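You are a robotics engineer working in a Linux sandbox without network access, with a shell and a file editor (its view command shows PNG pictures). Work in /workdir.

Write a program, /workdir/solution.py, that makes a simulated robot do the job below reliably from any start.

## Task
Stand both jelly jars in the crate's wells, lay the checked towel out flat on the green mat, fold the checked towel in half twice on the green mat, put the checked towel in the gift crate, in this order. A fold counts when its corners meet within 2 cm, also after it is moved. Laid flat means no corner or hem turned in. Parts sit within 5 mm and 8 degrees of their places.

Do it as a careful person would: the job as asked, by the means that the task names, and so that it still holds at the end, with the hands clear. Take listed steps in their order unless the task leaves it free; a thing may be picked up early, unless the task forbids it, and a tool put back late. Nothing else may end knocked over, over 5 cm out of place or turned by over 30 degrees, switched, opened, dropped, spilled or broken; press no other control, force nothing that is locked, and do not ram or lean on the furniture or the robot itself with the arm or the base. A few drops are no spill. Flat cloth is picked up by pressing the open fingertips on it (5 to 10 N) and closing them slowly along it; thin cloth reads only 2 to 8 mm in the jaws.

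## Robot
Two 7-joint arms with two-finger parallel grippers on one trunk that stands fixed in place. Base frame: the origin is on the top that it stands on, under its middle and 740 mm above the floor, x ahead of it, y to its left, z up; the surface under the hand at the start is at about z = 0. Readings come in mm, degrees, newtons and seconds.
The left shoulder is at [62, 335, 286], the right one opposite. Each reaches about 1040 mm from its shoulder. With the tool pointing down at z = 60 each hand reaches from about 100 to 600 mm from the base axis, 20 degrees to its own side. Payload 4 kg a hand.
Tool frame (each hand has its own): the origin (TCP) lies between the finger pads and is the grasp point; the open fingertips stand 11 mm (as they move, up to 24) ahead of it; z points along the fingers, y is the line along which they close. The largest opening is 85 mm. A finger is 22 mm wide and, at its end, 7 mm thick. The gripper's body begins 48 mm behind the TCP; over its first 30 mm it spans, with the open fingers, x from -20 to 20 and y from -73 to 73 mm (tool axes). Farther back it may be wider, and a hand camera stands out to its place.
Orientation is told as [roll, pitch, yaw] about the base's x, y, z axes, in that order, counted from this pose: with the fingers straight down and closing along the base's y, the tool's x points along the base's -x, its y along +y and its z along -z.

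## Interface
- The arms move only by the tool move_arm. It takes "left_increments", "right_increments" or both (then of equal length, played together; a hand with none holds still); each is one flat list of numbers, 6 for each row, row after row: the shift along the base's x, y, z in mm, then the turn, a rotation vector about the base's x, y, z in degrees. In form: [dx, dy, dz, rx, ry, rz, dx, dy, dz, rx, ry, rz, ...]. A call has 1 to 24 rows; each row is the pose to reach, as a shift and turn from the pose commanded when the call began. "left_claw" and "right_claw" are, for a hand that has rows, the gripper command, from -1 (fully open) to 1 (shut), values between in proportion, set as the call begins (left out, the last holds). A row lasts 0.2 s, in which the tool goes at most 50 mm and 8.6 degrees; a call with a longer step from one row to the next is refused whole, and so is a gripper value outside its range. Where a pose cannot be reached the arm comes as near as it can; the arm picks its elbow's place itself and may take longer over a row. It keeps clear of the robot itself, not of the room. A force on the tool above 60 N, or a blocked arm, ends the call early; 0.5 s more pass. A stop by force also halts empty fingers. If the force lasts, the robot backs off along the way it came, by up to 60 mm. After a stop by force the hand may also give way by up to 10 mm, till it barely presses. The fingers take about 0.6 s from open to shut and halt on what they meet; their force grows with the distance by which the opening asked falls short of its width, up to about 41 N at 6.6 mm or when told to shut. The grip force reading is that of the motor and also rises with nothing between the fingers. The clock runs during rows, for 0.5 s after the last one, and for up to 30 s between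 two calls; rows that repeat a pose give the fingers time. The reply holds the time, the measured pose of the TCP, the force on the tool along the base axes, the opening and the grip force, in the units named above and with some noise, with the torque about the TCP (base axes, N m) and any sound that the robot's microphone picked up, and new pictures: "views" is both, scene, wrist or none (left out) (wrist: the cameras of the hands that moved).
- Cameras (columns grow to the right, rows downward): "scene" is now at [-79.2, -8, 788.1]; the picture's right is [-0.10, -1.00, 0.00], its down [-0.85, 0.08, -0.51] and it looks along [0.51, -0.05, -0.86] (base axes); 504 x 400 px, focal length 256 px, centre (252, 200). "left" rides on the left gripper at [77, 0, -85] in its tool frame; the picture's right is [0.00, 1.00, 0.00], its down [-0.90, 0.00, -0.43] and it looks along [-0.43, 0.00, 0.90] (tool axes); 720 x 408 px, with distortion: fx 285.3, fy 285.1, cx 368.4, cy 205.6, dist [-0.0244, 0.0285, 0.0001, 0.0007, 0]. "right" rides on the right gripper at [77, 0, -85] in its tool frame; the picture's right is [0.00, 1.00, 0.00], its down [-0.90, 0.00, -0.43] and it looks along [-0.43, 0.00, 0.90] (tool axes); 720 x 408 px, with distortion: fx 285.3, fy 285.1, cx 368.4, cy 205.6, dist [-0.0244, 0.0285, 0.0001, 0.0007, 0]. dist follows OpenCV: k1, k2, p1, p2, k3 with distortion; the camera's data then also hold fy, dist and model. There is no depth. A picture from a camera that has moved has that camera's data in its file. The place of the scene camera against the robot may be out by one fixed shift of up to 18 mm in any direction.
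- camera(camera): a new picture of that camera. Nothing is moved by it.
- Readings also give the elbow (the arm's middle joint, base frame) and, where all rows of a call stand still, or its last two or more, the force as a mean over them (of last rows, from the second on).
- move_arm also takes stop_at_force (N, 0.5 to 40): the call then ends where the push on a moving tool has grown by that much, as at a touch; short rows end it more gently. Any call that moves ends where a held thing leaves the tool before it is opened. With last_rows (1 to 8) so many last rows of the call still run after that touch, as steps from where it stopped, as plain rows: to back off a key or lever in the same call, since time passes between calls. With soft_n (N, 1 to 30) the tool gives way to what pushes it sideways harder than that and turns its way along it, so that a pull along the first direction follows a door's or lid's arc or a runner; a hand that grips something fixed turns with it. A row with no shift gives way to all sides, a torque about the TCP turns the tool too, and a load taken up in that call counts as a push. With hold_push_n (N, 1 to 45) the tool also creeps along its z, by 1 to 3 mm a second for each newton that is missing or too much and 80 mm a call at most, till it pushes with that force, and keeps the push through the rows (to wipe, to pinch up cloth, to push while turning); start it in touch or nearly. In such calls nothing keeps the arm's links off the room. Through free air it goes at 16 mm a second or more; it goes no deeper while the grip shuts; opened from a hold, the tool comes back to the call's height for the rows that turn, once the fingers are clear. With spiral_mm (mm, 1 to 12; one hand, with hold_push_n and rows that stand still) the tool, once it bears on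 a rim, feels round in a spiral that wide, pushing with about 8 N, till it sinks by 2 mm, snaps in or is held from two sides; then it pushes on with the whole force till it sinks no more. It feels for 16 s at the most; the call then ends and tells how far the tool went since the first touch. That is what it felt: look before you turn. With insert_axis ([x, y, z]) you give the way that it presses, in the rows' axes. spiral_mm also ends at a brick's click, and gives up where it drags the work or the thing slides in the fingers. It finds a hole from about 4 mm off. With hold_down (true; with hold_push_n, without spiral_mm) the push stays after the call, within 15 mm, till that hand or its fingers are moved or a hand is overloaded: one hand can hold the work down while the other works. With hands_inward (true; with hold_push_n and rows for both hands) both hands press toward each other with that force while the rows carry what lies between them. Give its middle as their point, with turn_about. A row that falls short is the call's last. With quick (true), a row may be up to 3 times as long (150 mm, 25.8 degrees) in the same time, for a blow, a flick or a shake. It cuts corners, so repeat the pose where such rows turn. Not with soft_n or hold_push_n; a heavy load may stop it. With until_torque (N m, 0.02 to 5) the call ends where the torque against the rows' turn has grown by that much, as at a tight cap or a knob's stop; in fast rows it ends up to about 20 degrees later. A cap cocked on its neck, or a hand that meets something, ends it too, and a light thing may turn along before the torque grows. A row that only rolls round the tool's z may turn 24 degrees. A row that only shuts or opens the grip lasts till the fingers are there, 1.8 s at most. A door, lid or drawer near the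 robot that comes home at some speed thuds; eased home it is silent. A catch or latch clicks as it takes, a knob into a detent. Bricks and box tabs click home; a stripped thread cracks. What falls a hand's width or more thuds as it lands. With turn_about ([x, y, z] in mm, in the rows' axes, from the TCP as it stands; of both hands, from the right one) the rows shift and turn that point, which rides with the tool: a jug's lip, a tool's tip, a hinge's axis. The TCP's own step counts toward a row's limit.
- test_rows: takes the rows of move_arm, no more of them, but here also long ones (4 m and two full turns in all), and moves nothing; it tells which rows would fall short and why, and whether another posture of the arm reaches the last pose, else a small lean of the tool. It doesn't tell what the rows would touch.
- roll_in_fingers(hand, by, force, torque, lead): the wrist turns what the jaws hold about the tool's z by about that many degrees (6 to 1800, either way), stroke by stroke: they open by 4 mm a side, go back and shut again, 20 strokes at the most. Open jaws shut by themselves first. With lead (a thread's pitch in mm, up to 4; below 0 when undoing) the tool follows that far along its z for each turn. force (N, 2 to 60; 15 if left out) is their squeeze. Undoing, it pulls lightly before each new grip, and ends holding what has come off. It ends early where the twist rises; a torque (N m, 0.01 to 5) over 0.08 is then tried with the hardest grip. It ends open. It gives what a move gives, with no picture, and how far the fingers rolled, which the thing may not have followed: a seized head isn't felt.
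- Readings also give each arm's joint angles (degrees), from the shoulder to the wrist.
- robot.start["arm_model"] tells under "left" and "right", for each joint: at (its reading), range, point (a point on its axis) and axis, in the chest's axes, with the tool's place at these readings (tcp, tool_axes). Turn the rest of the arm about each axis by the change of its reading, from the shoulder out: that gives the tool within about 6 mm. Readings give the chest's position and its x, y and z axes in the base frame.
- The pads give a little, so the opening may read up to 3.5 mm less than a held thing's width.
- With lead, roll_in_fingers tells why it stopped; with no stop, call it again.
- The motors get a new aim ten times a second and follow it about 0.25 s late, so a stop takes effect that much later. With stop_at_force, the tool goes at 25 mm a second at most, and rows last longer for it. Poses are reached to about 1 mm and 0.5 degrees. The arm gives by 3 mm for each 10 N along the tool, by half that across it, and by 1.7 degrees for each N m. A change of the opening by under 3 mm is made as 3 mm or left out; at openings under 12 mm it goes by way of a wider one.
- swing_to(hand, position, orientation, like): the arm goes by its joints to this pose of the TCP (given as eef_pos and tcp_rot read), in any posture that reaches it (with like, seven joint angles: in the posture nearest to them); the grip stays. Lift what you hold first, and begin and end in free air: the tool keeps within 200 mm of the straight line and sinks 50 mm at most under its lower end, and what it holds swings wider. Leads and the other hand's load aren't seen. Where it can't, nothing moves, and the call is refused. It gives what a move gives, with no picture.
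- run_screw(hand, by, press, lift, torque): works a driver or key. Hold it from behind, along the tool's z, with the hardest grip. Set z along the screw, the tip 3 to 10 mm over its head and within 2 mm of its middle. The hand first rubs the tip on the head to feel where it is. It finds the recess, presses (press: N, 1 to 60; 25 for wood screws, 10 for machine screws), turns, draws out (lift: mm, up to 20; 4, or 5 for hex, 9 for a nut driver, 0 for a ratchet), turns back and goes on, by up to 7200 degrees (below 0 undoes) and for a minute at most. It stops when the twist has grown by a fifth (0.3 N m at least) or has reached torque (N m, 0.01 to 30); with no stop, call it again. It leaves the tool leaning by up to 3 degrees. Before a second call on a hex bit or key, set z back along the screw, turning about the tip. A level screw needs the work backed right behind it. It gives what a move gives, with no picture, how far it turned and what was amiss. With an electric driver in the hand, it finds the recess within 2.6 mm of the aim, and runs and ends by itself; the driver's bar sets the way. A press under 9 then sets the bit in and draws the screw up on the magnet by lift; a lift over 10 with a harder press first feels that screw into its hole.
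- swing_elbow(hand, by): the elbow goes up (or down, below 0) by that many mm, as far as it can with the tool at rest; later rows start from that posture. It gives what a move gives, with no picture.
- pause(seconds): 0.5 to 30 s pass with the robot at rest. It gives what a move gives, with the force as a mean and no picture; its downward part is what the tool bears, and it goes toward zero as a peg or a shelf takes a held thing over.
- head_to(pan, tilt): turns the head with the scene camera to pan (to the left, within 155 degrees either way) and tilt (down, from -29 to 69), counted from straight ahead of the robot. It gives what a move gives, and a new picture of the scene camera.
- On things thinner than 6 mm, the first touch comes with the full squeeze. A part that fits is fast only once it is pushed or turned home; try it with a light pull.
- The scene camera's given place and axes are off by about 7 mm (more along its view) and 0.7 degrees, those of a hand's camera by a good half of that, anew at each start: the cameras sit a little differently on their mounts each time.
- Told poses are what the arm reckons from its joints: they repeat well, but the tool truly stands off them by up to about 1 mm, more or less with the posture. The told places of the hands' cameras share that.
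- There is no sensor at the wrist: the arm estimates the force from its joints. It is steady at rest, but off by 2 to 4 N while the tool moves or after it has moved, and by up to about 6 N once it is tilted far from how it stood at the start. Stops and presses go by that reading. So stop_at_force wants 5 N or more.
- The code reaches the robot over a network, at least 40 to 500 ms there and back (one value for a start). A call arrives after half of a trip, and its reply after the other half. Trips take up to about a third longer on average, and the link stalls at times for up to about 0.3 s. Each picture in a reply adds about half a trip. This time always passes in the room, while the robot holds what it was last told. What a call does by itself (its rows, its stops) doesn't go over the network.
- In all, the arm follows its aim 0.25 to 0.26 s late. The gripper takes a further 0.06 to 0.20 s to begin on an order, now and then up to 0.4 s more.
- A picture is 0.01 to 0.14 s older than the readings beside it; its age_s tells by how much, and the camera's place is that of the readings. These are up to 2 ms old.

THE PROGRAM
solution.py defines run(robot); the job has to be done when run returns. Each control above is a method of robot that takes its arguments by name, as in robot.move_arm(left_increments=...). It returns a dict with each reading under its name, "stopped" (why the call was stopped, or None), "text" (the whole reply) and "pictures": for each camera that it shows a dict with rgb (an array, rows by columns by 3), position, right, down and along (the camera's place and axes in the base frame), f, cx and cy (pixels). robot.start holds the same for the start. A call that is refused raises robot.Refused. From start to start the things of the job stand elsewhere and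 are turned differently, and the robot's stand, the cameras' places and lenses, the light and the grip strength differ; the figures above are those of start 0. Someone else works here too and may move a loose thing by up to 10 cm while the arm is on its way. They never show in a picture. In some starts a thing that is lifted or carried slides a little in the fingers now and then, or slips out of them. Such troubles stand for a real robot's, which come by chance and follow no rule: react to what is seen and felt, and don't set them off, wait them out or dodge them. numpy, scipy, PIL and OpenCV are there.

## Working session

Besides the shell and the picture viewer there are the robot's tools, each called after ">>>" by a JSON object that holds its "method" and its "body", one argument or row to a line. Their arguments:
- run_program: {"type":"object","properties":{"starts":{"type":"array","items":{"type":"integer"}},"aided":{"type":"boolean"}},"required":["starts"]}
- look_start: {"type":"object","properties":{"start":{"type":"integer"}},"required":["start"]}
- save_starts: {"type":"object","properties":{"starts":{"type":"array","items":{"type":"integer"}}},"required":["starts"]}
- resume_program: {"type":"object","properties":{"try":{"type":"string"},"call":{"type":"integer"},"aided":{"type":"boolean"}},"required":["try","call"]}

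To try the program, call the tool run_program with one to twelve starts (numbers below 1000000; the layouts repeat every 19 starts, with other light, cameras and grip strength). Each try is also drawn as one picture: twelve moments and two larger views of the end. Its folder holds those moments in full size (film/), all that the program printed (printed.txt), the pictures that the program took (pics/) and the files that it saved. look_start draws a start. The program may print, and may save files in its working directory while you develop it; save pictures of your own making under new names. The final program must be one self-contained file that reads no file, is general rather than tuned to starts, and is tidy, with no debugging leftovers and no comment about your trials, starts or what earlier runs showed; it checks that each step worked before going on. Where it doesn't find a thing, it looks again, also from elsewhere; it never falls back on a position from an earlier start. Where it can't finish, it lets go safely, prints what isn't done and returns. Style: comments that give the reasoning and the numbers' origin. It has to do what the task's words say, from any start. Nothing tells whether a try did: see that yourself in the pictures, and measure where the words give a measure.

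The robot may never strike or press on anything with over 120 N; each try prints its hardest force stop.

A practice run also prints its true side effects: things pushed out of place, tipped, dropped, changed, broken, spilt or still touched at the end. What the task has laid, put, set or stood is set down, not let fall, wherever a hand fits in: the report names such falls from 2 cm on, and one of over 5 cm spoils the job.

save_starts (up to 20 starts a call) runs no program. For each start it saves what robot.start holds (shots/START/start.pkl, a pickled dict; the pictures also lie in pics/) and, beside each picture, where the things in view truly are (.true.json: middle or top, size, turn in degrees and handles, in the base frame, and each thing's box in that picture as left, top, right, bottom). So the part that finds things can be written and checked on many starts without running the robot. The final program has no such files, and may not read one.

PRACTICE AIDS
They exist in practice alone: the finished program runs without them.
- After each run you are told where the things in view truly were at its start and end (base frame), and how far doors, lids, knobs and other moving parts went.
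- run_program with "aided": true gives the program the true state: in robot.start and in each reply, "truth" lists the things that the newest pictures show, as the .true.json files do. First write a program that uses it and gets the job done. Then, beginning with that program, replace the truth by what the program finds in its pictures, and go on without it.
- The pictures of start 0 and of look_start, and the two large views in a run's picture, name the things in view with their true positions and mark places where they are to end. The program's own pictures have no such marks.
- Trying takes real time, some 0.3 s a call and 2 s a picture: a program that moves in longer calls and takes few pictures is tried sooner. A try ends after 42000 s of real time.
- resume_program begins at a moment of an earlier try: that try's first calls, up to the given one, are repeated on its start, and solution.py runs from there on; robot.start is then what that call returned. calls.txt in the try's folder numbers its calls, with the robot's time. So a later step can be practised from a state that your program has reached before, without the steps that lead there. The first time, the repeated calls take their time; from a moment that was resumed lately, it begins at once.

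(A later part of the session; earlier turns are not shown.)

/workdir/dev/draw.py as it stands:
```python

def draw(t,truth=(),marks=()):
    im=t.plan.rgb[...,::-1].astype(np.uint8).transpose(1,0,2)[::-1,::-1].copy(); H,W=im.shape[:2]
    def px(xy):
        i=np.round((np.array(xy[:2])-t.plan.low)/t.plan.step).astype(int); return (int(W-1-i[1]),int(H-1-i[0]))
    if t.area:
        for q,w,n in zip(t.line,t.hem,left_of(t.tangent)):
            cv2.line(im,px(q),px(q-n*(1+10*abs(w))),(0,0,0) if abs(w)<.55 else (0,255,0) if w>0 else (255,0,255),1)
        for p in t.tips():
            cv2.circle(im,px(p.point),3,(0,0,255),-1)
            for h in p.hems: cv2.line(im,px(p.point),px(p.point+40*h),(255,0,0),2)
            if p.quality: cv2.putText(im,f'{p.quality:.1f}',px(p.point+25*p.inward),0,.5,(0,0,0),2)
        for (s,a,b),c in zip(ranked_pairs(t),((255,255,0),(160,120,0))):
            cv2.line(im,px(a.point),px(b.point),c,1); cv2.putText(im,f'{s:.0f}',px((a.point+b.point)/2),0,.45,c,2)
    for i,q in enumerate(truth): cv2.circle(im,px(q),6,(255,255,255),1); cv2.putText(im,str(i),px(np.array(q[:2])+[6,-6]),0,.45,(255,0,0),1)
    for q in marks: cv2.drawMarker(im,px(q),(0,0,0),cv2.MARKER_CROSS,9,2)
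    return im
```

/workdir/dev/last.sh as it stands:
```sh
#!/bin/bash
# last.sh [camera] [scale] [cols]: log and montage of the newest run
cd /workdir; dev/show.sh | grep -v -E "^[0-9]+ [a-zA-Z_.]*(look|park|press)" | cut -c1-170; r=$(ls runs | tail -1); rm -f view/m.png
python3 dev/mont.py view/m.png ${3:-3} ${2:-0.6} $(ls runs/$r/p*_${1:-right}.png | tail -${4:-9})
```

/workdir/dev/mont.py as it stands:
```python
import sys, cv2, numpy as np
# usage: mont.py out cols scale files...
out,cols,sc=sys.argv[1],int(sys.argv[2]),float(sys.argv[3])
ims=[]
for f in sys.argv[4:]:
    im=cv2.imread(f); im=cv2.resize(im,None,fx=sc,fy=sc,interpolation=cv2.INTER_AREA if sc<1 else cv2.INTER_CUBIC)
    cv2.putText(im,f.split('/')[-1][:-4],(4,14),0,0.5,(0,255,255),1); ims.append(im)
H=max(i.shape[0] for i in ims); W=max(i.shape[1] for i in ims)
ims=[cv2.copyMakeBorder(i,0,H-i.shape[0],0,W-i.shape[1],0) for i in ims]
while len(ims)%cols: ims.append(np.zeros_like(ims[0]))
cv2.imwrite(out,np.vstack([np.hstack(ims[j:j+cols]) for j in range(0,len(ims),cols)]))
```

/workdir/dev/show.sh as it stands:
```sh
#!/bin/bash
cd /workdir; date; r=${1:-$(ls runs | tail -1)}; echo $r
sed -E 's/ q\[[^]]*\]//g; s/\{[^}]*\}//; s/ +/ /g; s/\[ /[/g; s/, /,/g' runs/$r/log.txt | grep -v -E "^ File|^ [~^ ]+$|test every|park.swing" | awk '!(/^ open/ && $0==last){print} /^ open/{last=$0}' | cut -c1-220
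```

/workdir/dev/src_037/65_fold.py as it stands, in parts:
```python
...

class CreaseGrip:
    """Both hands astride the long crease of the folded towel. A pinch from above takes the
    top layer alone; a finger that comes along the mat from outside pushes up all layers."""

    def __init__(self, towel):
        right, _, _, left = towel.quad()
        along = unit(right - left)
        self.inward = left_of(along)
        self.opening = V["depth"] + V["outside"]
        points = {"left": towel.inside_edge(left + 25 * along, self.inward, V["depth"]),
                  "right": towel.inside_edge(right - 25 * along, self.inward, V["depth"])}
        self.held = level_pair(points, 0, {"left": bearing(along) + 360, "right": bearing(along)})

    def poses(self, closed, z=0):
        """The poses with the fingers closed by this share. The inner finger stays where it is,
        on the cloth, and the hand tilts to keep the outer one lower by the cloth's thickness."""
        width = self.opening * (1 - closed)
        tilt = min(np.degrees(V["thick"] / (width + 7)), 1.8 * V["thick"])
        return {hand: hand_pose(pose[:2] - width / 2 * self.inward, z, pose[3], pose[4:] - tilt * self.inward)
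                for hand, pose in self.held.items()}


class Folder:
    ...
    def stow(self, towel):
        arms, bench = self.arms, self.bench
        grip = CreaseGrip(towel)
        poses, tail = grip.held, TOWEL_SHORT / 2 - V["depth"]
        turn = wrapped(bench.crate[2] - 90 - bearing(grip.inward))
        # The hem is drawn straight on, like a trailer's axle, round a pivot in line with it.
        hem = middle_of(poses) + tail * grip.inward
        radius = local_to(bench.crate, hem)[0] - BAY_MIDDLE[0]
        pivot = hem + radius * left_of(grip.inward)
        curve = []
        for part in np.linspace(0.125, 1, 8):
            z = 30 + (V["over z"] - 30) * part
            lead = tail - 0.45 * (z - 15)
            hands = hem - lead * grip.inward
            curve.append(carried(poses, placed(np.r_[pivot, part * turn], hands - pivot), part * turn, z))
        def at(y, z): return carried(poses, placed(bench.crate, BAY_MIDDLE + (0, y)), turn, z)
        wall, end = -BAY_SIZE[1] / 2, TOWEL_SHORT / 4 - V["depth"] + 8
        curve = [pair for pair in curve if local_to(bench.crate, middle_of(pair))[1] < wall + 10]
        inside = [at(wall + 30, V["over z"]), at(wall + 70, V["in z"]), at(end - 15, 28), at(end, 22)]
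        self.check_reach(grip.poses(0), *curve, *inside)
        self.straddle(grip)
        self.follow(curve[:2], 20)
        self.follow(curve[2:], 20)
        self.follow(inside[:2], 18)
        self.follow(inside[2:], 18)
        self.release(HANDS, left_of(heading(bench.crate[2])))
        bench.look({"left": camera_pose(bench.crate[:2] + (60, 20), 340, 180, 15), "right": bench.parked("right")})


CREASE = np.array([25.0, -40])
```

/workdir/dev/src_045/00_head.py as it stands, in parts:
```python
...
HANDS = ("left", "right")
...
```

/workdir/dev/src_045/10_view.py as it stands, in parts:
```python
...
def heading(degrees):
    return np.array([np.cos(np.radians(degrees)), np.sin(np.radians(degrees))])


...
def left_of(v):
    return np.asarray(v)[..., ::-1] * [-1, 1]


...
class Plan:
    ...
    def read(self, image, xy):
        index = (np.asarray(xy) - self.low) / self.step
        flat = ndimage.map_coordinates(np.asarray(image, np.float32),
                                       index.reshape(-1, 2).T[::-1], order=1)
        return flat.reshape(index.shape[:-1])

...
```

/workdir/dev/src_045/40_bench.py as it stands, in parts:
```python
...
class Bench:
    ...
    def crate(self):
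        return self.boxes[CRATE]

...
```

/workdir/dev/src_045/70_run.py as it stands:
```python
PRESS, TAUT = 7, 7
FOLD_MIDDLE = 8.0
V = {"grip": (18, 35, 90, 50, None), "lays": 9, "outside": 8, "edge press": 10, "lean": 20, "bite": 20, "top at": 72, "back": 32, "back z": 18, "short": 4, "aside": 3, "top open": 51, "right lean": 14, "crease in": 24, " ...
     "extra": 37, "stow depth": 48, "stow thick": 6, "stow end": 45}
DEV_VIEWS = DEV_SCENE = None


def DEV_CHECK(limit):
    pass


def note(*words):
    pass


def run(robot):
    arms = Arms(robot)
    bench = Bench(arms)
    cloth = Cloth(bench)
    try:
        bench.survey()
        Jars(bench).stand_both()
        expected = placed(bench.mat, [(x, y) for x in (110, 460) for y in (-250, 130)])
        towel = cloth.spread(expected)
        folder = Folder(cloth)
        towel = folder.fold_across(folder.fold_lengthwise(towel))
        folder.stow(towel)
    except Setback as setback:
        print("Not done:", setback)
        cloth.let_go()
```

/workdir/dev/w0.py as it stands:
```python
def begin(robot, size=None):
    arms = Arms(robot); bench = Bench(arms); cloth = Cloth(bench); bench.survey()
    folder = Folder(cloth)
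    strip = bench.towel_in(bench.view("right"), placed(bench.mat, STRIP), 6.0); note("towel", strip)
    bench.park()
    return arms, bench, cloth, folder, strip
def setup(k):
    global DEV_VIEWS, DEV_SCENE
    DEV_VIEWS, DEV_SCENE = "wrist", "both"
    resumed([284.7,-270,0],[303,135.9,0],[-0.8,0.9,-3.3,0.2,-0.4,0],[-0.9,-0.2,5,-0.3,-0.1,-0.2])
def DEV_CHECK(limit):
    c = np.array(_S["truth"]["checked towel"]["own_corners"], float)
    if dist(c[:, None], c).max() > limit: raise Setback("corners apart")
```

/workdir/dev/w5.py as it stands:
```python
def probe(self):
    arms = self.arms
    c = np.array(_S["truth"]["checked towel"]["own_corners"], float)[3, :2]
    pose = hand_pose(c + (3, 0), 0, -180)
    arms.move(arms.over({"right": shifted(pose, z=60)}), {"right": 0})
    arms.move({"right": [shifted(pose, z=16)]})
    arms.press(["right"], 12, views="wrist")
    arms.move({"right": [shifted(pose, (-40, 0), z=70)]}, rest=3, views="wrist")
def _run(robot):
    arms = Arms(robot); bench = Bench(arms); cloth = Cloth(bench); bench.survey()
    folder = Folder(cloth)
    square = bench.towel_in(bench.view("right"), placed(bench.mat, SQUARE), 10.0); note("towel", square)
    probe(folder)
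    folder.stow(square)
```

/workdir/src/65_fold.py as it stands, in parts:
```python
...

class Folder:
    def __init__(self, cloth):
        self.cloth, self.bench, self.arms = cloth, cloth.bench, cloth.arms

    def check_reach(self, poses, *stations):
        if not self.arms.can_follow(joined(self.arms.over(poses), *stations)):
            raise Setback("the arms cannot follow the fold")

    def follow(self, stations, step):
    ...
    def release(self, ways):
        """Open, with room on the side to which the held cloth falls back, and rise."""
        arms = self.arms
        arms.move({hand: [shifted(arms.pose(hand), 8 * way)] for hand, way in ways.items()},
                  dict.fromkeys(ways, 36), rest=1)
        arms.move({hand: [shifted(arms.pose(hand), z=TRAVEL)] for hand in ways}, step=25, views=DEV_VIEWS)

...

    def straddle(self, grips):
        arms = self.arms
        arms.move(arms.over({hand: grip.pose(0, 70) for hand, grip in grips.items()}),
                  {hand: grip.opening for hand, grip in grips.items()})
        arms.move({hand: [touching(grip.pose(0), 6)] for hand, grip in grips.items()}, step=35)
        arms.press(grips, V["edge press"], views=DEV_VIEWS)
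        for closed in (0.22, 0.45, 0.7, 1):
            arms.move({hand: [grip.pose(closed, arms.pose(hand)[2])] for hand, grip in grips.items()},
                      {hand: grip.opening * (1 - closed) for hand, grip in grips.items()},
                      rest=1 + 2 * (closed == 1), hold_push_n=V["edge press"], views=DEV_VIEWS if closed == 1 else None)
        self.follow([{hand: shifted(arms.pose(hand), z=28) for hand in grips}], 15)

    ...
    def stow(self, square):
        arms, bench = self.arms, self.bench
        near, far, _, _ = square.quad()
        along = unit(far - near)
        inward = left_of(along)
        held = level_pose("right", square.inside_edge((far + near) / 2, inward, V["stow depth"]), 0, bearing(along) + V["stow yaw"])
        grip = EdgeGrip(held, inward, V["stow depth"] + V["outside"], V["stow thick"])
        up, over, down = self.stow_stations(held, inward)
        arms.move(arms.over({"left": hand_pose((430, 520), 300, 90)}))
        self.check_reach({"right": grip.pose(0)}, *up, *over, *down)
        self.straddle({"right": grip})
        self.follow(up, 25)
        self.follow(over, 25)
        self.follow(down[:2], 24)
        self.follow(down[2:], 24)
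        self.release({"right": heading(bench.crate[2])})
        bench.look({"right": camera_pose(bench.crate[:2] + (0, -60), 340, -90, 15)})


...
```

View /workdir/view/m.png

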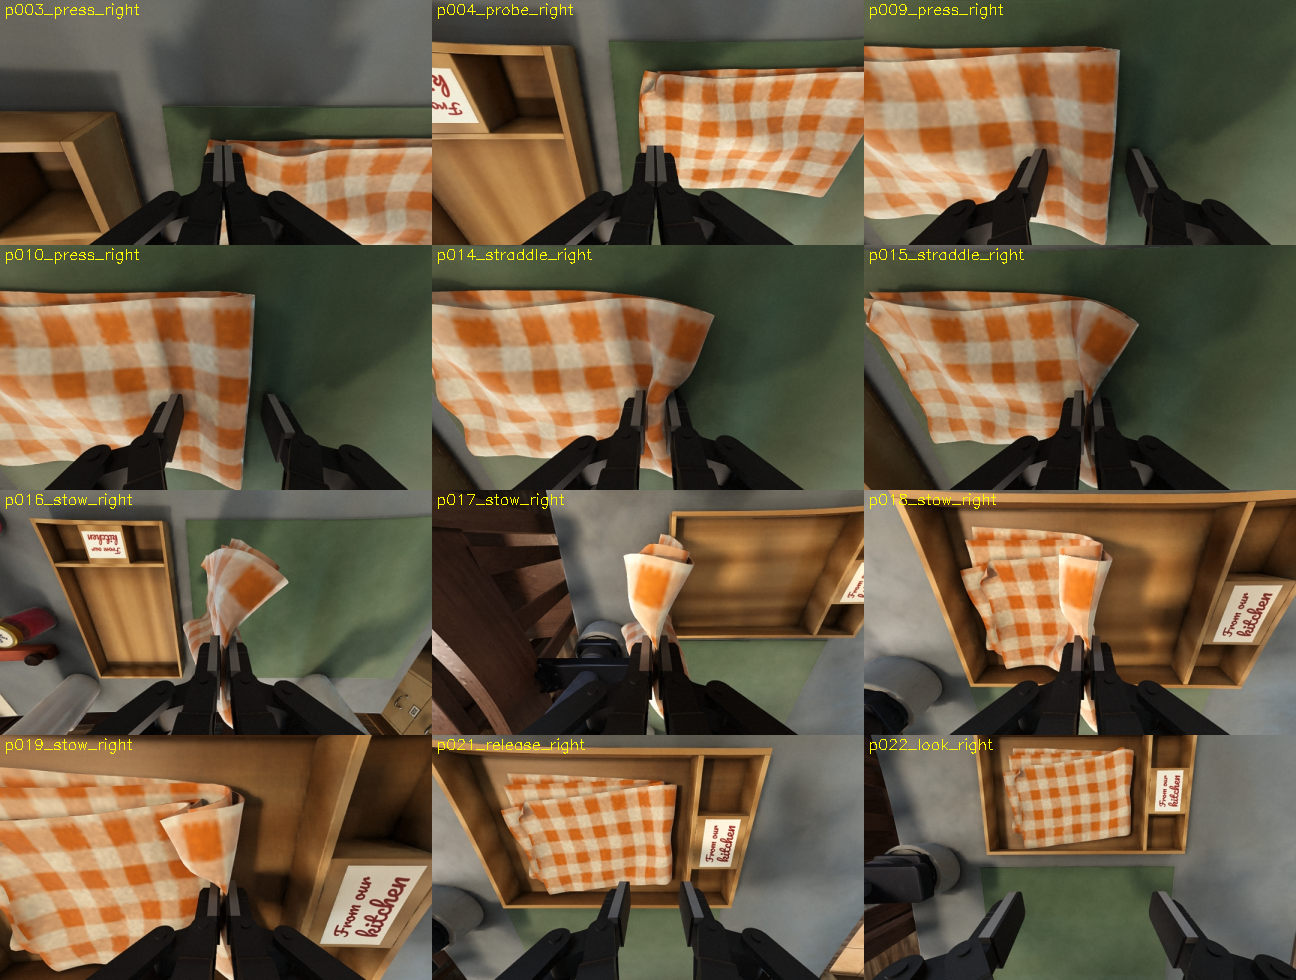

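```bash
cd /workdir; python3 - <<'EOF'
s=open('dev/src_037/65_fold.py').read()
grip=s[s.index('class CreaseGrip'):s.index('class Folder')]
stow=s[s.index('    def straddle'):s.index('CREASE = ')]
open('dev/w6lib.py','w').write('V.update({"depth": 48, "thick": 4.2, "over z": 72, "in z": 45})\n'+grip.replace('V["outside"]','5')+'class Folder(Folder):\n'+stow.replace('def straddle','def straddle2').replace('self.straddle(','self.straddle2(').replace('self.release(HANDS, left_of(heading(bench.crate[2])))','self.release(dict.fromkeys(HANDS, left_of(heading(bench.crate[2]))))'))
EOF
sed -i '/    probe(folder)/d' dev/w5.py; dev/build.sh "dev/w0.py dev/w6lib.py dev/w5.py"
```

```text
1756 solution.py
```

>>> {"method": "resume_program", "body": {
  "try": "053_start7",
  "call": 99,
  "aided": true
}}

```text
start 7: the program ran to its end; ended at 258 s after 0 calls; force stops 0; side effects: none; picture: runs/056_start7/film.png
truly, at the start (base frame, mm): cactus jelly jar middle [473.0, 343.0, 41.0], turned 130.0 degrees; cactus jelly jar middle [281.0, 343.0, 41.0], turned -121.0 degrees; checked towel middle [612.0, -312.0, 19.0], its own corners [[735.0, -411.0, 16.0], [636.0, -414.0, 5.0], [522.0, -248.0, 1.0], [665.0, -242.0, 24.0]], 22% lying open; green mat top [285.0, -270.0, 2.0], turned 90.0 degrees; gift crate top [269.0, 135.0, 5.0], turned 90.0 degrees; gift crate middle [303.0, 135.0, 20.0], turned 90.0 degrees
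truly, at the end (base frame, mm): cactus jelly jar middle [473.0, 343.0, 41.0], turned 130.0 degrees; cactus jelly jar middle [281.0, 343.0, 41.0], turned -121.0 degrees; checked towel middle [385.0, -136.0, 7.0], its own corners [[448.0, -41.0, 3.0], [455.0, -44.0, 4.0], [455.0, -32.0, 3.0], [440.0, -41.0, 21.0]], 26% lying open; green mat top [285.0, -270.0, 2.0], turned 90.0 degrees; gift crate top [269.0, 135.0, 5.0], turned 90.0 degrees; gift crate middle [303.0, 135.0, 20.0], turned 90.0 degrees
"solution.py", line 1755, in _run
    square = bench.towel_in(bench.view("right"), placed(bench.mat, SQUARE), 10.0); note("towel", square)
                            ~~~~~~~~~~^^^^^^^^^
  File "solution.py", line 743, in view
    return View(self.arms.reading["pictures"][camera], camera, self.mounts.get(camera, np.zeros(6)))
                ~~~~~~~~~~~~~~~~~~~~~~~~~~~~~^^^^^^^^
KeyError: 'right'
 | sim 0s wall 0s
```

```bash
cd /workdir; dev/last.sh right 0.6 3 9 | tail -42 | cut -c1-150
```

```text
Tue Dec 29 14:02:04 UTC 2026
056_start7
Traceback (most recent call last):
KeyError: 'right'
ls: cannot access 'runs/056_start7/p*_right.png': No such file or directory
Traceback (most recent call last):
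  File "/workdir/dev/mont.py", line 8, in <module>
    H=max(i.shape[0] for i in ims); W=max(i.shape[1] for i in ims)
ValueError: max() iterable argument is empty
```

```bash
cd /workdir && ls && ls dev && wc -l src/*.py && cat dev/build.sh && cat dev/w0.py dev/w4.py
```

```text
__pycache__
dev
pics
runs
shots
solution.py
src
start0
view
b1.py
b2.py
build.sh
cl.py
draw.py
e1.py
e2.py
e3.py
e4.py
folds.py
hook.py
kin.py
last.sh
lays.py
lg.py
m4.py
mock.py
mock2.py
mont.py
old_towel.py
ov.py
ov2.py
s5.py
s6.py
s7.py
s8.py
s9.py
s_tmp.py
seq.py
show.sh
src_031
src_037
src_045
src_old
tcal.py
tcal2.py
tedge.py
tlid.py
tm.py
trank.py
tseat.py
tseg.py
tstripe.py
ttow.py
vl.py
w0.py
w1.py
w2.py
w3.py
w4.py
w5.py
w6lib.py
x10.py
x11.py
x12.py
x13.py
x8.py
x9.py
xlib.py
y1.py
y1b.py
y2.py
y3.py
ylib.py
z1.py
z2.py
zoom.py
   51 src/00_head.py
  248 src/10_view.py
    2 src/15_kinds.py
  225 src/20_towel.py
  197 src/30_arms.py
  125 src/40_bench.py
  132 src/50_jars.py
  342 src/60_cloth.py
  224 src/65_fold.py
   32 src/70_run.py
 1578 total
#!/bin/bash
# build.sh [setup file]: with a setup file, a development build
cd /workdir
if [ -n "$1" ]; then cat src/*.py dev/draw.py dev/hook.py $1 > solution.py; else cat src/*.py > solution.py; fi
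python3 -m py_compile solution.py && wc -l solution.py
def begin(robot, size=None):
    arms = Arms(robot); bench = Bench(arms); cloth = Cloth(bench); bench.survey()
    folder = Folder(cloth)
    strip = bench.towel_in(bench.view("right"), placed(bench.mat, STRIP), 6.0); note("towel", strip)
    bench.park()
    return arms, bench, cloth, folder, strip
def setup(k):
    global DEV_VIEWS, DEV_SCENE
    DEV_VIEWS, DEV_SCENE = "wrist", "both"
    resumed([284.7,-270,0],[303,135.9,0],[-0.8,0.9,-3.3,0.2,-0.4,0],[-0.9,-0.2,5,-0.3,-0.1,-0.2])
def DEV_CHECK(limit):
    c = np.array(_S["truth"]["checked towel"]["own_corners"], float)
    if dist(c[:, None], c).max() > limit: raise Setback("corners apart")
V.update({"corner in": 42, "corner depth": 36, "corner thick": 3.0, "end by": 0, "end lean": 10, "end z": 18, "stroke z": 10, "stroke": 62, "stroke open": 30, "top lean": 20,
          "arc": [(14, -0.93, 62), (45, -0.58, 132), (70, 0, 156), (76, 0.45, 138), (62, 0.72, 106), (30, 0.92, 58), (10, 0.97, 34)]})
def turn_corner(self, strip):
    arms = self.arms
    near_right, far_right, far_left, near_left = strip.quad()
    along = unit(far_left - far_right); back = left_of(along)
    def hold(corner, inward):
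        point = strip.inside_edge(corner + 25 * inward, back, V["corner in"]) 
        return strip.inside_edge(point, inward, V["corner depth"])
    start, end = hold(far_right, along), hold(far_left, -along) + V["end by"] * along
    note("start", start, "end", end)
    yaw = bearing(along) - 270
    grip = EdgeGrip(level_pose("right", start, 0, yaw), along, V["corner depth"] + V["outside"], V["corner thick"])
    middle, half = (start + end) / 2, (end - start) / 2
    path = [{"right": hand_pose(middle + part * half + by * back, z, yaw, V["top lean"] * by / 100 * back + V["end lean"] * max(part, 0) * along)} for by, part, z in V["arc"]]
    path.append({"right": hand_pose(end, V["end z"], yaw, V["end lean"] * along)})
    arms.move(arms.over({"left": hand_pose((430, 480), 300, 90)}))
    self.check_reach({"right": grip.pose(0)}, *path)
    self.straddle({"right": grip})
    self.follow(path[:3], 25); self.follow(path[3:5], 25); self.follow(path[5:], 20)
    flat = hand_pose(end, V["stroke z"], yaw)
    arms.move({"right": [shifted(arms.pose("right"), 4 * along)]}, {"right": V["stroke open"]}, rest=1, views=DEV_VIEWS)
    arms.move({"right": [shifted(flat, 6 * along), shifted(flat, V["stroke"] * along)]}, step=10, views=DEV_VIEWS)
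    arms.move({"right": [shifted(flat, V["stroke"] * along, TRAVEL)]}, step=25, views=DEV_VIEWS)
    DEV_CHECK(35)
    return self.look_at_square()
Folder.fold_across = turn_corner
def _run(robot):
    arms, bench, cloth, folder, strip = begin(robot)
    square = folder.fold_across(strip)
    folder.stow(square)
```

```bash
cd /workdir && cat src/65_fold.py src/70_run.py; cat dev/w5.py dev/w6lib.py
```

```text
# ---------------------------------------------------------------- folding and stowing

def carried(poses, middle, turn, z):
    """The hands' poses, moved to a new middle and turned as one rigid pair."""
    start, pivot = middle_of(poses), np.r_[0, 0, turn]
    return {hand: hand_pose(middle + placed(pivot, pose[:2] - start), z, pose[3] + turn, placed(pivot, pose[4:]))
            for hand, pose in poses.items()}


def middle_of(poses):
    return np.mean([pose[:2] for pose in poses.values()], 0)


def joined(*stations):
    """Paths through stations, each of which gives a pose or a path for each hand."""
    return {hand: [pose for station in stations for pose in np.reshape(station[hand], (-1, 6))]
            for hand in stations[0]}


def level_pair(points, z, yaws):
    poses = {hand: level_pose(hand, points[hand], z, yaws[hand]) for hand in HANDS}
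    if any(pose is None for pose in poses.values()):
        raise Setback("the towel is out of reach")
    return poses


def laying_down(ends, way, drop, sweep):
    """Stations that lay cloth, hanging by `drop`, down along `way`. As it lands the hands go
    on almost level by `sweep`, which turns the ends of all layers back and leaves no tuck."""
    legs = ((drop + sweep, drop + 8), (drop + 0.55 * sweep, drop - 22), (drop - 15, drop - 47), (22, 20), (0, 0))
    return [{hand: shifted(pose, -back * way, pose[2] + up) for hand, pose in ends.items()} for back, up in legs]


class EdgeGrip:
    """The fingers astride an edge of the folded towel. A pinch from above takes the top
    layer alone; a finger that comes along the mat from outside pushes up all layers."""

    def __init__(self, held, inward, opening, thickness):
        self.held, self.inward, self.opening, self.thickness = held, inward, opening, thickness

    def pose(self, closed, z=0):
        """The pose with the fingers closed by this share. The inner finger stays where it is,
        on the cloth, and the hand tilts to keep the outer one lower by the cloth's thickness."""
        width = self.opening * (1 - closed)
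        tilt = min(np.degrees(self.thickness / (width + 7)), 7.5)
        return hand_pose(self.held[:2] - width / 2 * self.inward, z, self.held[3], self.held[4:] - tilt * self.inward)


class Folder:
    def __init__(self, cloth):
        self.cloth, self.bench, self.arms = cloth, cloth.bench, cloth.arms

    def check_reach(self, poses, *stations):
        if not self.arms.can_follow(joined(self.arms.over(poses), *stations)):
            raise Setback("the arms cannot follow the fold")

    def follow(self, stations, step):
        self.arms.move(joined(*stations), step=step, views=DEV_VIEWS)
        if not self.cloth.holds(stations[0]):
            raise Setback("the towel slipped from the fingers")

    def release(self, ways):
        """Open, with room on the side to which the held cloth falls back, and rise."""
        arms = self.arms
        arms.move({hand: [shifted(arms.pose(hand), 8 * way)] for hand, way in ways.items()},
                  dict.fromkeys(ways, 36), rest=1)
        arms.move({hand: [shifted(arms.pose(hand), z=TRAVEL)] for hand in ways}, step=25, views=DEV_VIEWS)

    def look(self, middle, size, z):
        corners = middle + (np.array(size) / 2 + 28) * [(-1, -1), (-1, 1), (1, -1), (1, 1)]
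        towel = self.bench.look_at_towel(placed(self.bench.mat, corners), z)
        note("towel", towel)
        self.cloth.misfit(towel, size)
        return towel

    def straddle(self, grips):
        arms = self.arms
        arms.move(arms.over({hand: grip.pose(0, 70) for hand, grip in grips.items()}),
                  {hand: grip.opening for hand, grip in grips.items()})
        arms.move({hand: [touching(grip.pose(0), 6)] for hand, grip in grips.items()}, step=35)
        arms.press(grips, V["edge press"], views=DEV_VIEWS)
        for closed in (0.22, 0.45, 0.7, 1):
            arms.move({hand: [grip.pose(closed, arms.pose(hand)[2])] for hand, grip in grips.items()},
                      {hand: grip.opening * (1 - closed) for hand, grip in grips.items()},
                      rest=1 + 2 * (closed == 1), hold_push_n=V["edge press"], views=DEV_VIEWS if closed == 1 else None)
        self.follow([{hand: shifted(arms.pose(hand), z=28) for hand in grips}], 15)

    def fold_lengthwise(self, towel):
        arms, mat = self.arms, self.bench.mat
        near_right, far_right, far_left, near_left = towel.quad()
        points = {"left": towel.halfway(far_left, near_left, V["inset"]), "right": towel.halfway(near_right, far_right, V["inset"])}
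        points = {hand: point + V["aside1"] * heading(mat[2]) for hand, point in points.items()}
        across = bearing(points["left"] - points["right"])
        poses = level_pair(points, 0, {"left": across, "right": across - 360})
        half = dist(*points.values()) / 2
        drop, back = TOWEL_SHORT / 2 - 25, -heading(mat[2])
        ends = level_pair({hand: placed(mat, STRIP + (19 - TOWEL_SHORT / 4, SIDE[hand] * half)) for hand in HANDS}, 14,
                          {"left": mat[2] + 90, "right": mat[2] - 270})
        start, *down = laying_down(ends, back, drop, V["sweep1"])
        up = [{hand: shifted(pose, z=start[hand][2]) for hand, pose in poses.items()}, start]
        self.check_reach(poses, *up, *down)
        arms.move(arms.over({hand: shifted(pose, z=60) for hand, pose in poses.items()}), dict.fromkeys(HANDS, 51))
        arms.move({hand: [touching(pose, 6)] for hand, pose in poses.items()}, step=35)
        arms.press(HANDS, PRESS + 1)
        arms.move(dict.fromkeys(HANDS, []), dict.fromkeys(HANDS, 0), rest=4, hold_push_n=PRESS + 1)
        self.follow([{hand: shifted(arms.pose(hand), z=28) for hand in HANDS}], 15)
        self.follow(up, 30)
        self.follow(down, 24)
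        self.release(dict.fromkeys(HANDS, back))
        return self.look_at_strip()

    def look_at_strip(self):
        return self.look(STRIP, (TOWEL_SHORT / 2, TOWEL_LONG), 6.0)

    def look_at_square(self):
        return self.look(SQUARE, (TOWEL_SHORT / 2, TOWEL_LONG / 2), 10.0)

    def pinch(self, poses):
        arms = self.arms
        arms.move({hand: [touching(pose, 6)] for hand, pose in poses.items()}, step=35)
        arms.press(poses, PRESS + 1, views=DEV_VIEWS)
        arms.move(dict.fromkeys(poses, []), dict.fromkeys(poses, 0), rest=4, hold_push_n=PRESS + 1, views=DEV_VIEWS)

    def hem_below(self, hem, out):
        """How far beyond `hem` the right hand's camera sees the cloth end, between the fingers."""
        points = hem + np.arange(-18, 19, 3.0)[:, None] * left_of(out)
        shift, good = find_steps(self.bench.view("right"), (1, 0, 0), points, np.tile(out, (len(points), 1)),
                                 MAT.height + 2, 22, 0.4)
        note("hem", shift, good.sum())
        if good.mean() < 0.5:
            raise Setback("the lower hem is not in sight")
        return np.percentile(shift[good], 25)

    def take_bottom_hem(self, hem, out):
        arms = self.arms
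        top = hand_pose(hem - V["top at"] * out, 0, bearing(out), -V["lean"] * out)
        bottom = hand_pose(hem - (V["bite"] - 11) * out, 0, bearing(out) - 180)
        arms.move(arms.over({"left": shifted(top, z=60), "right": shifted(bottom, 20 * out, 60)}),
                  {"left": V["top open"], "right": V["bottom open"]})
        self.pinch({"left": top})
        top = arms.pose("left")
        self.follow([{"left": shifted(top, z=V["back z"])}, {"left": shifted(top, -V["back"] * out, V["back z"])}], 10)
        arms.move({"right": [shifted(bottom, z=30)]}, rest=1, views="wrist")
        beyond = self.hem_below(hem, out)
        self.pinch({"right": shifted(bottom, beyond * out)})
        self.follow([{"right": hand_pose(arms.pose("right")[:2], 13, bottom[3], V["right lean"] * out)}], 10)
        self.follow([{"left": shifted(top, -V["short"] * out, 14)}], 10)
        if not V["repinch"]:
            return
        arms.move({"left": []}, {"left": 30}, rest=2, views=DEV_VIEWS)
        arms.move({"left": [shifted(top, -25 * out, 55)]}, {"left": 51})

    def across_poses(self, crease, hem):
        out = unit(hem - crease)
        return {"left": hand_pose(crease + V["crease in"] * out if V["repinch"] else hem - V["top at"] * out, 0, bearing(out), -V["crease lean"] * out),
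                "right": hand_pose(hem - (V["bite"] - 11) * out, 0, bearing(out) - 180, V["right lean"] * out)}

    def across_stations(self, poses):
        mat = self.bench.mat
        out, way = heading(mat[2]), left_of(heading(mat[2]))
        span = dist(poses["left"][:2], poses["right"][:2]) + V["taut"]
        hem = placed(mat, SQUARE + (TOWEL_SHORT / 4 - 3, TOWEL_LONG / 4 - 19))
        ends = {"left": hand_pose(hem - span * out, 16 - V["lower"], mat[2], V["way lean"] * way - V["carry lean"] * out),
                "right": hand_pose(hem, 16, mat[2] - 180, V["way lean"] * way + V["right lean"] * out)}
        start, *down = laying_down(ends, way, TOWEL_LONG / 2 - 18, V["sweep2"])
        return [{hand: np.r_[pose[:2], start[hand][2:]] for hand, pose in poses.items()}, start], down

    def fold_across(self, strip):
        arms, mat = self.arms, self.bench.mat
        near_right, far_right, far_left, near_left = strip.quad()
        crease, hem = strip.halfway(near_left, near_right, 0), strip.halfway(far_right, far_left, 0)
        out, way = unit(hem - crease), left_of(heading(mat[2]))
        crease, hem = crease - V["aside"] * left_of(out), hem - V["aside"] * left_of(out)
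        poses = self.across_poses(crease, hem)
        up, down = self.across_stations(poses)
        self.check_reach(poses, *up, *down)
        self.take_bottom_hem(hem, out)
        if V["repinch"]:
            arms.move({"left": [shifted(poses["left"], z=45)]}, views=DEV_VIEWS)
            self.pinch({"left": poses["left"]})
        poses = {hand: arms.pose(hand) for hand in HANDS}
        self.follow([{hand: shifted(pose, z=28) for hand, pose in poses.items()}], 10)
        up, down = self.across_stations(poses)
        self.follow(up, 25)
        if DEV_VIEWS: arms.move(dict.fromkeys(HANDS, []), rest=4, views=DEV_VIEWS)
        DEV_CHECK(90)
        self.follow(down[:2], 24)
        self.follow(down[2:], 24)
        self.release(dict.fromkeys(HANDS, way))
        DEV_CHECK(35)
        arms.move({hand: [shifted(arms.pose(hand), (0, 120 * SIDE[hand]), TRAVEL + 40)] for hand in HANDS})
        return self.look_at_square()

    def stow_stations(self, held, inward):
        crate = self.bench.crate
        poses, drop = {"right": held}, TOWEL_LONG / 2 - 30
        end = carried(poses, placed(crate, (V["stow end"], 0)), wrapped(crate[2] + 180 - bearing(inward)), 22)["right"]
        z = drop + CRATE.height + 25
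        up = [carried(poses, held[:2] + 0.15 * drop * inward, 0, 0.6 * drop), carried(poses, held[:2] + 0.7 * drop * inward, 0, z)]
        legs = ((V["stow run"], z), (V["stow run"], drop + 22), (150, drop - 15), (70, 95), (20, 42), (0, 22))
        stations = [{"right": shifted(end, -back * heading(crate[2]), height)} for back, height in legs]
        return up, stations[:2], stations[2:]

    def stow(self, square):
        arms, bench = self.arms, self.bench
        near, far, _, _ = square.quad()
        along = unit(far - near)
        inward = left_of(along)
        held = level_pose("right", square.inside_edge((far + near) / 2, inward, V["stow depth"]), 0, bearing(along) + V["stow yaw"])
        grip = EdgeGrip(held, inward, V["stow depth"] + V["outside"], V["stow thick"])
        up, over, down = self.stow_stations(held, inward)
        arms.move(arms.over({"left": hand_pose((430, 520), 300, 90)}))
        self.check_reach({"right": grip.pose(0)}, *up, *over, *down)
        self.straddle({"right": grip})
        self.follow(up, 25)
        self.follow(over, 25)
        self.follow(down[:2], 24)
        self.follow(down[2:], 24)
        self.release({"right": heading(bench.crate[2])})
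        bench.look({"right": camera_pose(bench.crate[:2] + (0, -60), 340, -90, 15)})


STRIP, SQUARE = np.array([95.0, 15]), np.array([100.0, 125])

PRESS, TAUT = 7, 7
FOLD_MIDDLE = 8.0
V = {"grip": (18, 35, 90, 50, None), "lays": 9, "outside": 8, "edge press": 10, "inset": 25, "aside1": 3, "sweep1": 50,
     "lean": 20, "bite": 16, "top at": 72, "back": 32, "back z": 18, "short": 4, "repinch": False, "lower": 5, "aside": 3, "top open": 40, "bottom open": 56,
     "right lean": 14, "crease in": 24, "taut": 0, "crease lean": 20, "carry lean": 20, "sweep2": 85, "way lean": 20, "stow yaw": -180,
     "stow depth": 48, "stow thick": 6, "stow end": 45, "stow run": 245}
DEV_VIEWS = DEV_SCENE = None


def DEV_CHECK(limit):
    pass


def note(*words):
    pass


def run(robot):
    arms = Arms(robot)
    bench = Bench(arms)
    cloth = Cloth(bench)
    try:
        bench.survey()
        Jars(bench).stand_both()
        expected = placed(bench.mat, [(x, y) for x in (110, 460) for y in (-250, 130)])
        towel = cloth.spread(expected)
        folder = Folder(cloth)
        towel = folder.fold_across(folder.fold_lengthwise(towel))
        folder.stow(towel)
    except Setback as setback:
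        print("Not done:", setback)
        cloth.let_go()
def probe(self):
    arms = self.arms
    c = np.array(_S["truth"]["checked towel"]["own_corners"], float)[3, :2]
    pose = hand_pose(c + (3, 0), 0, -180)
    arms.move(arms.over({"right": shifted(pose, z=60)}), {"right": 0})
    arms.move({"right": [shifted(pose, z=16)]})
    arms.press(["right"], 12, views="wrist")
    arms.move({"right": [shifted(pose, (-40, 0), z=70)]}, rest=3, views="wrist")
def _run(robot):
    arms = Arms(robot); bench = Bench(arms); cloth = Cloth(bench); bench.survey()
    folder = Folder(cloth)
    square = bench.towel_in(bench.view("right"), placed(bench.mat, SQUARE), 10.0); note("towel", square)
    folder.stow(square)
V.update({"depth": 48, "thick": 4.2, "over z": 72, "in z": 45})
class CreaseGrip:
    """Both hands astride the long crease of the folded towel. A pinch from above takes the
    top layer alone; a finger that comes along the mat from outside pushes up all layers."""

    def __init__(self, towel):
        right, _, _, left = towel.quad()
        along = unit(right - left)
        self.inward = left_of(along)
        self.opening = V["depth"] + 5
        points = {"left": towel.inside_edge(left + 25 * along, self.inward, V["depth"]),
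                  "right": towel.inside_edge(right - 25 * along, self.inward, V["depth"])}
        self.held = level_pair(points, 0, {"left": bearing(along) + 360, "right": bearing(along)})

    def poses(self, closed, z=0):
        """The poses with the fingers closed by this share. The inner finger stays where it is,
        on the cloth, and the hand tilts to keep the outer one lower by the cloth's thickness."""
        width = self.opening * (1 - closed)
        tilt = min(np.degrees(V["thick"] / (width + 7)), 1.8 * V["thick"])
        return {hand: hand_pose(pose[:2] - width / 2 * self.inward, z, pose[3], pose[4:] - tilt * self.inward)
                for hand, pose in self.held.items()}


class Folder(Folder):
    def straddle2(self, grip):
        arms = self.arms
        arms.move(arms.over(grip.poses(0, 70)), dict.fromkeys(HANDS, grip.opening))
        arms.move({hand: [touching(pose, 6)] for hand, pose in grip.poses(0).items()}, step=35)
        arms.move(dict.fromkeys(HANDS, []), rest=3, hold_push_n=V["edge press"], views=DEV_VIEWS)
        for closed in (0.22, 0.45, 0.7, 1):
            arms.move({hand: [shifted(pose, z=arms.pose(hand)[2])] for hand, pose in grip.poses(closed).items()},
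                      dict.fromkeys(HANDS, grip.opening * (1 - closed)), rest=1 + 2 * (closed == 1),
                      hold_push_n=V["edge press"], views=DEV_VIEWS if closed == 1 else None)
        self.follow([{hand: shifted(arms.pose(hand), -8 * grip.inward, 26) for hand in HANDS}], 15)

    def stow(self, towel):
        arms, bench = self.arms, self.bench
        grip = CreaseGrip(towel)
        poses, tail = grip.held, TOWEL_SHORT / 2 - V["depth"]
        turn = wrapped(bench.crate[2] - 90 - bearing(grip.inward))
        # The hem is drawn straight on, like a trailer's axle, round a pivot in line with it.
        hem = middle_of(poses) + tail * grip.inward
        radius = local_to(bench.crate, hem)[0] - BAY_MIDDLE[0]
        pivot = hem + radius * left_of(grip.inward)
        curve = []
        for part in np.linspace(0.125, 1, 8):
            z = 30 + (V["over z"] - 30) * part
            lead = tail - 0.45 * (z - 15)
            hands = hem - lead * grip.inward
            curve.append(carried(poses, placed(np.r_[pivot, part * turn], hands - pivot), part * turn, z))
        def at(y, z): return carried(poses, placed(bench.crate, BAY_MIDDLE + (0, y)), turn, z)
        wall, end = -BAY_SIZE[1] / 2, TOWEL_SHORT / 4 - V["depth"] + 8
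        curve = [pair for pair in curve if local_to(bench.crate, middle_of(pair))[1] < wall + 10]
        inside = [at(wall + 30, V["over z"]), at(wall + 70, V["in z"]), at(end - 15, 28), at(end, 22)]
        self.check_reach(grip.poses(0), *curve, *inside)
        self.straddle2(grip)
        self.follow(curve[:2], 20)
        self.follow(curve[2:], 20)
        self.follow(inside[:2], 18)
        self.follow(inside[2:], 18)
        self.release(dict.fromkeys(HANDS, left_of(heading(bench.crate[2]))))
        bench.look({"left": camera_pose(bench.crate[:2] + (60, 20), 340, 180, 15), "right": bench.parked("right")})
```

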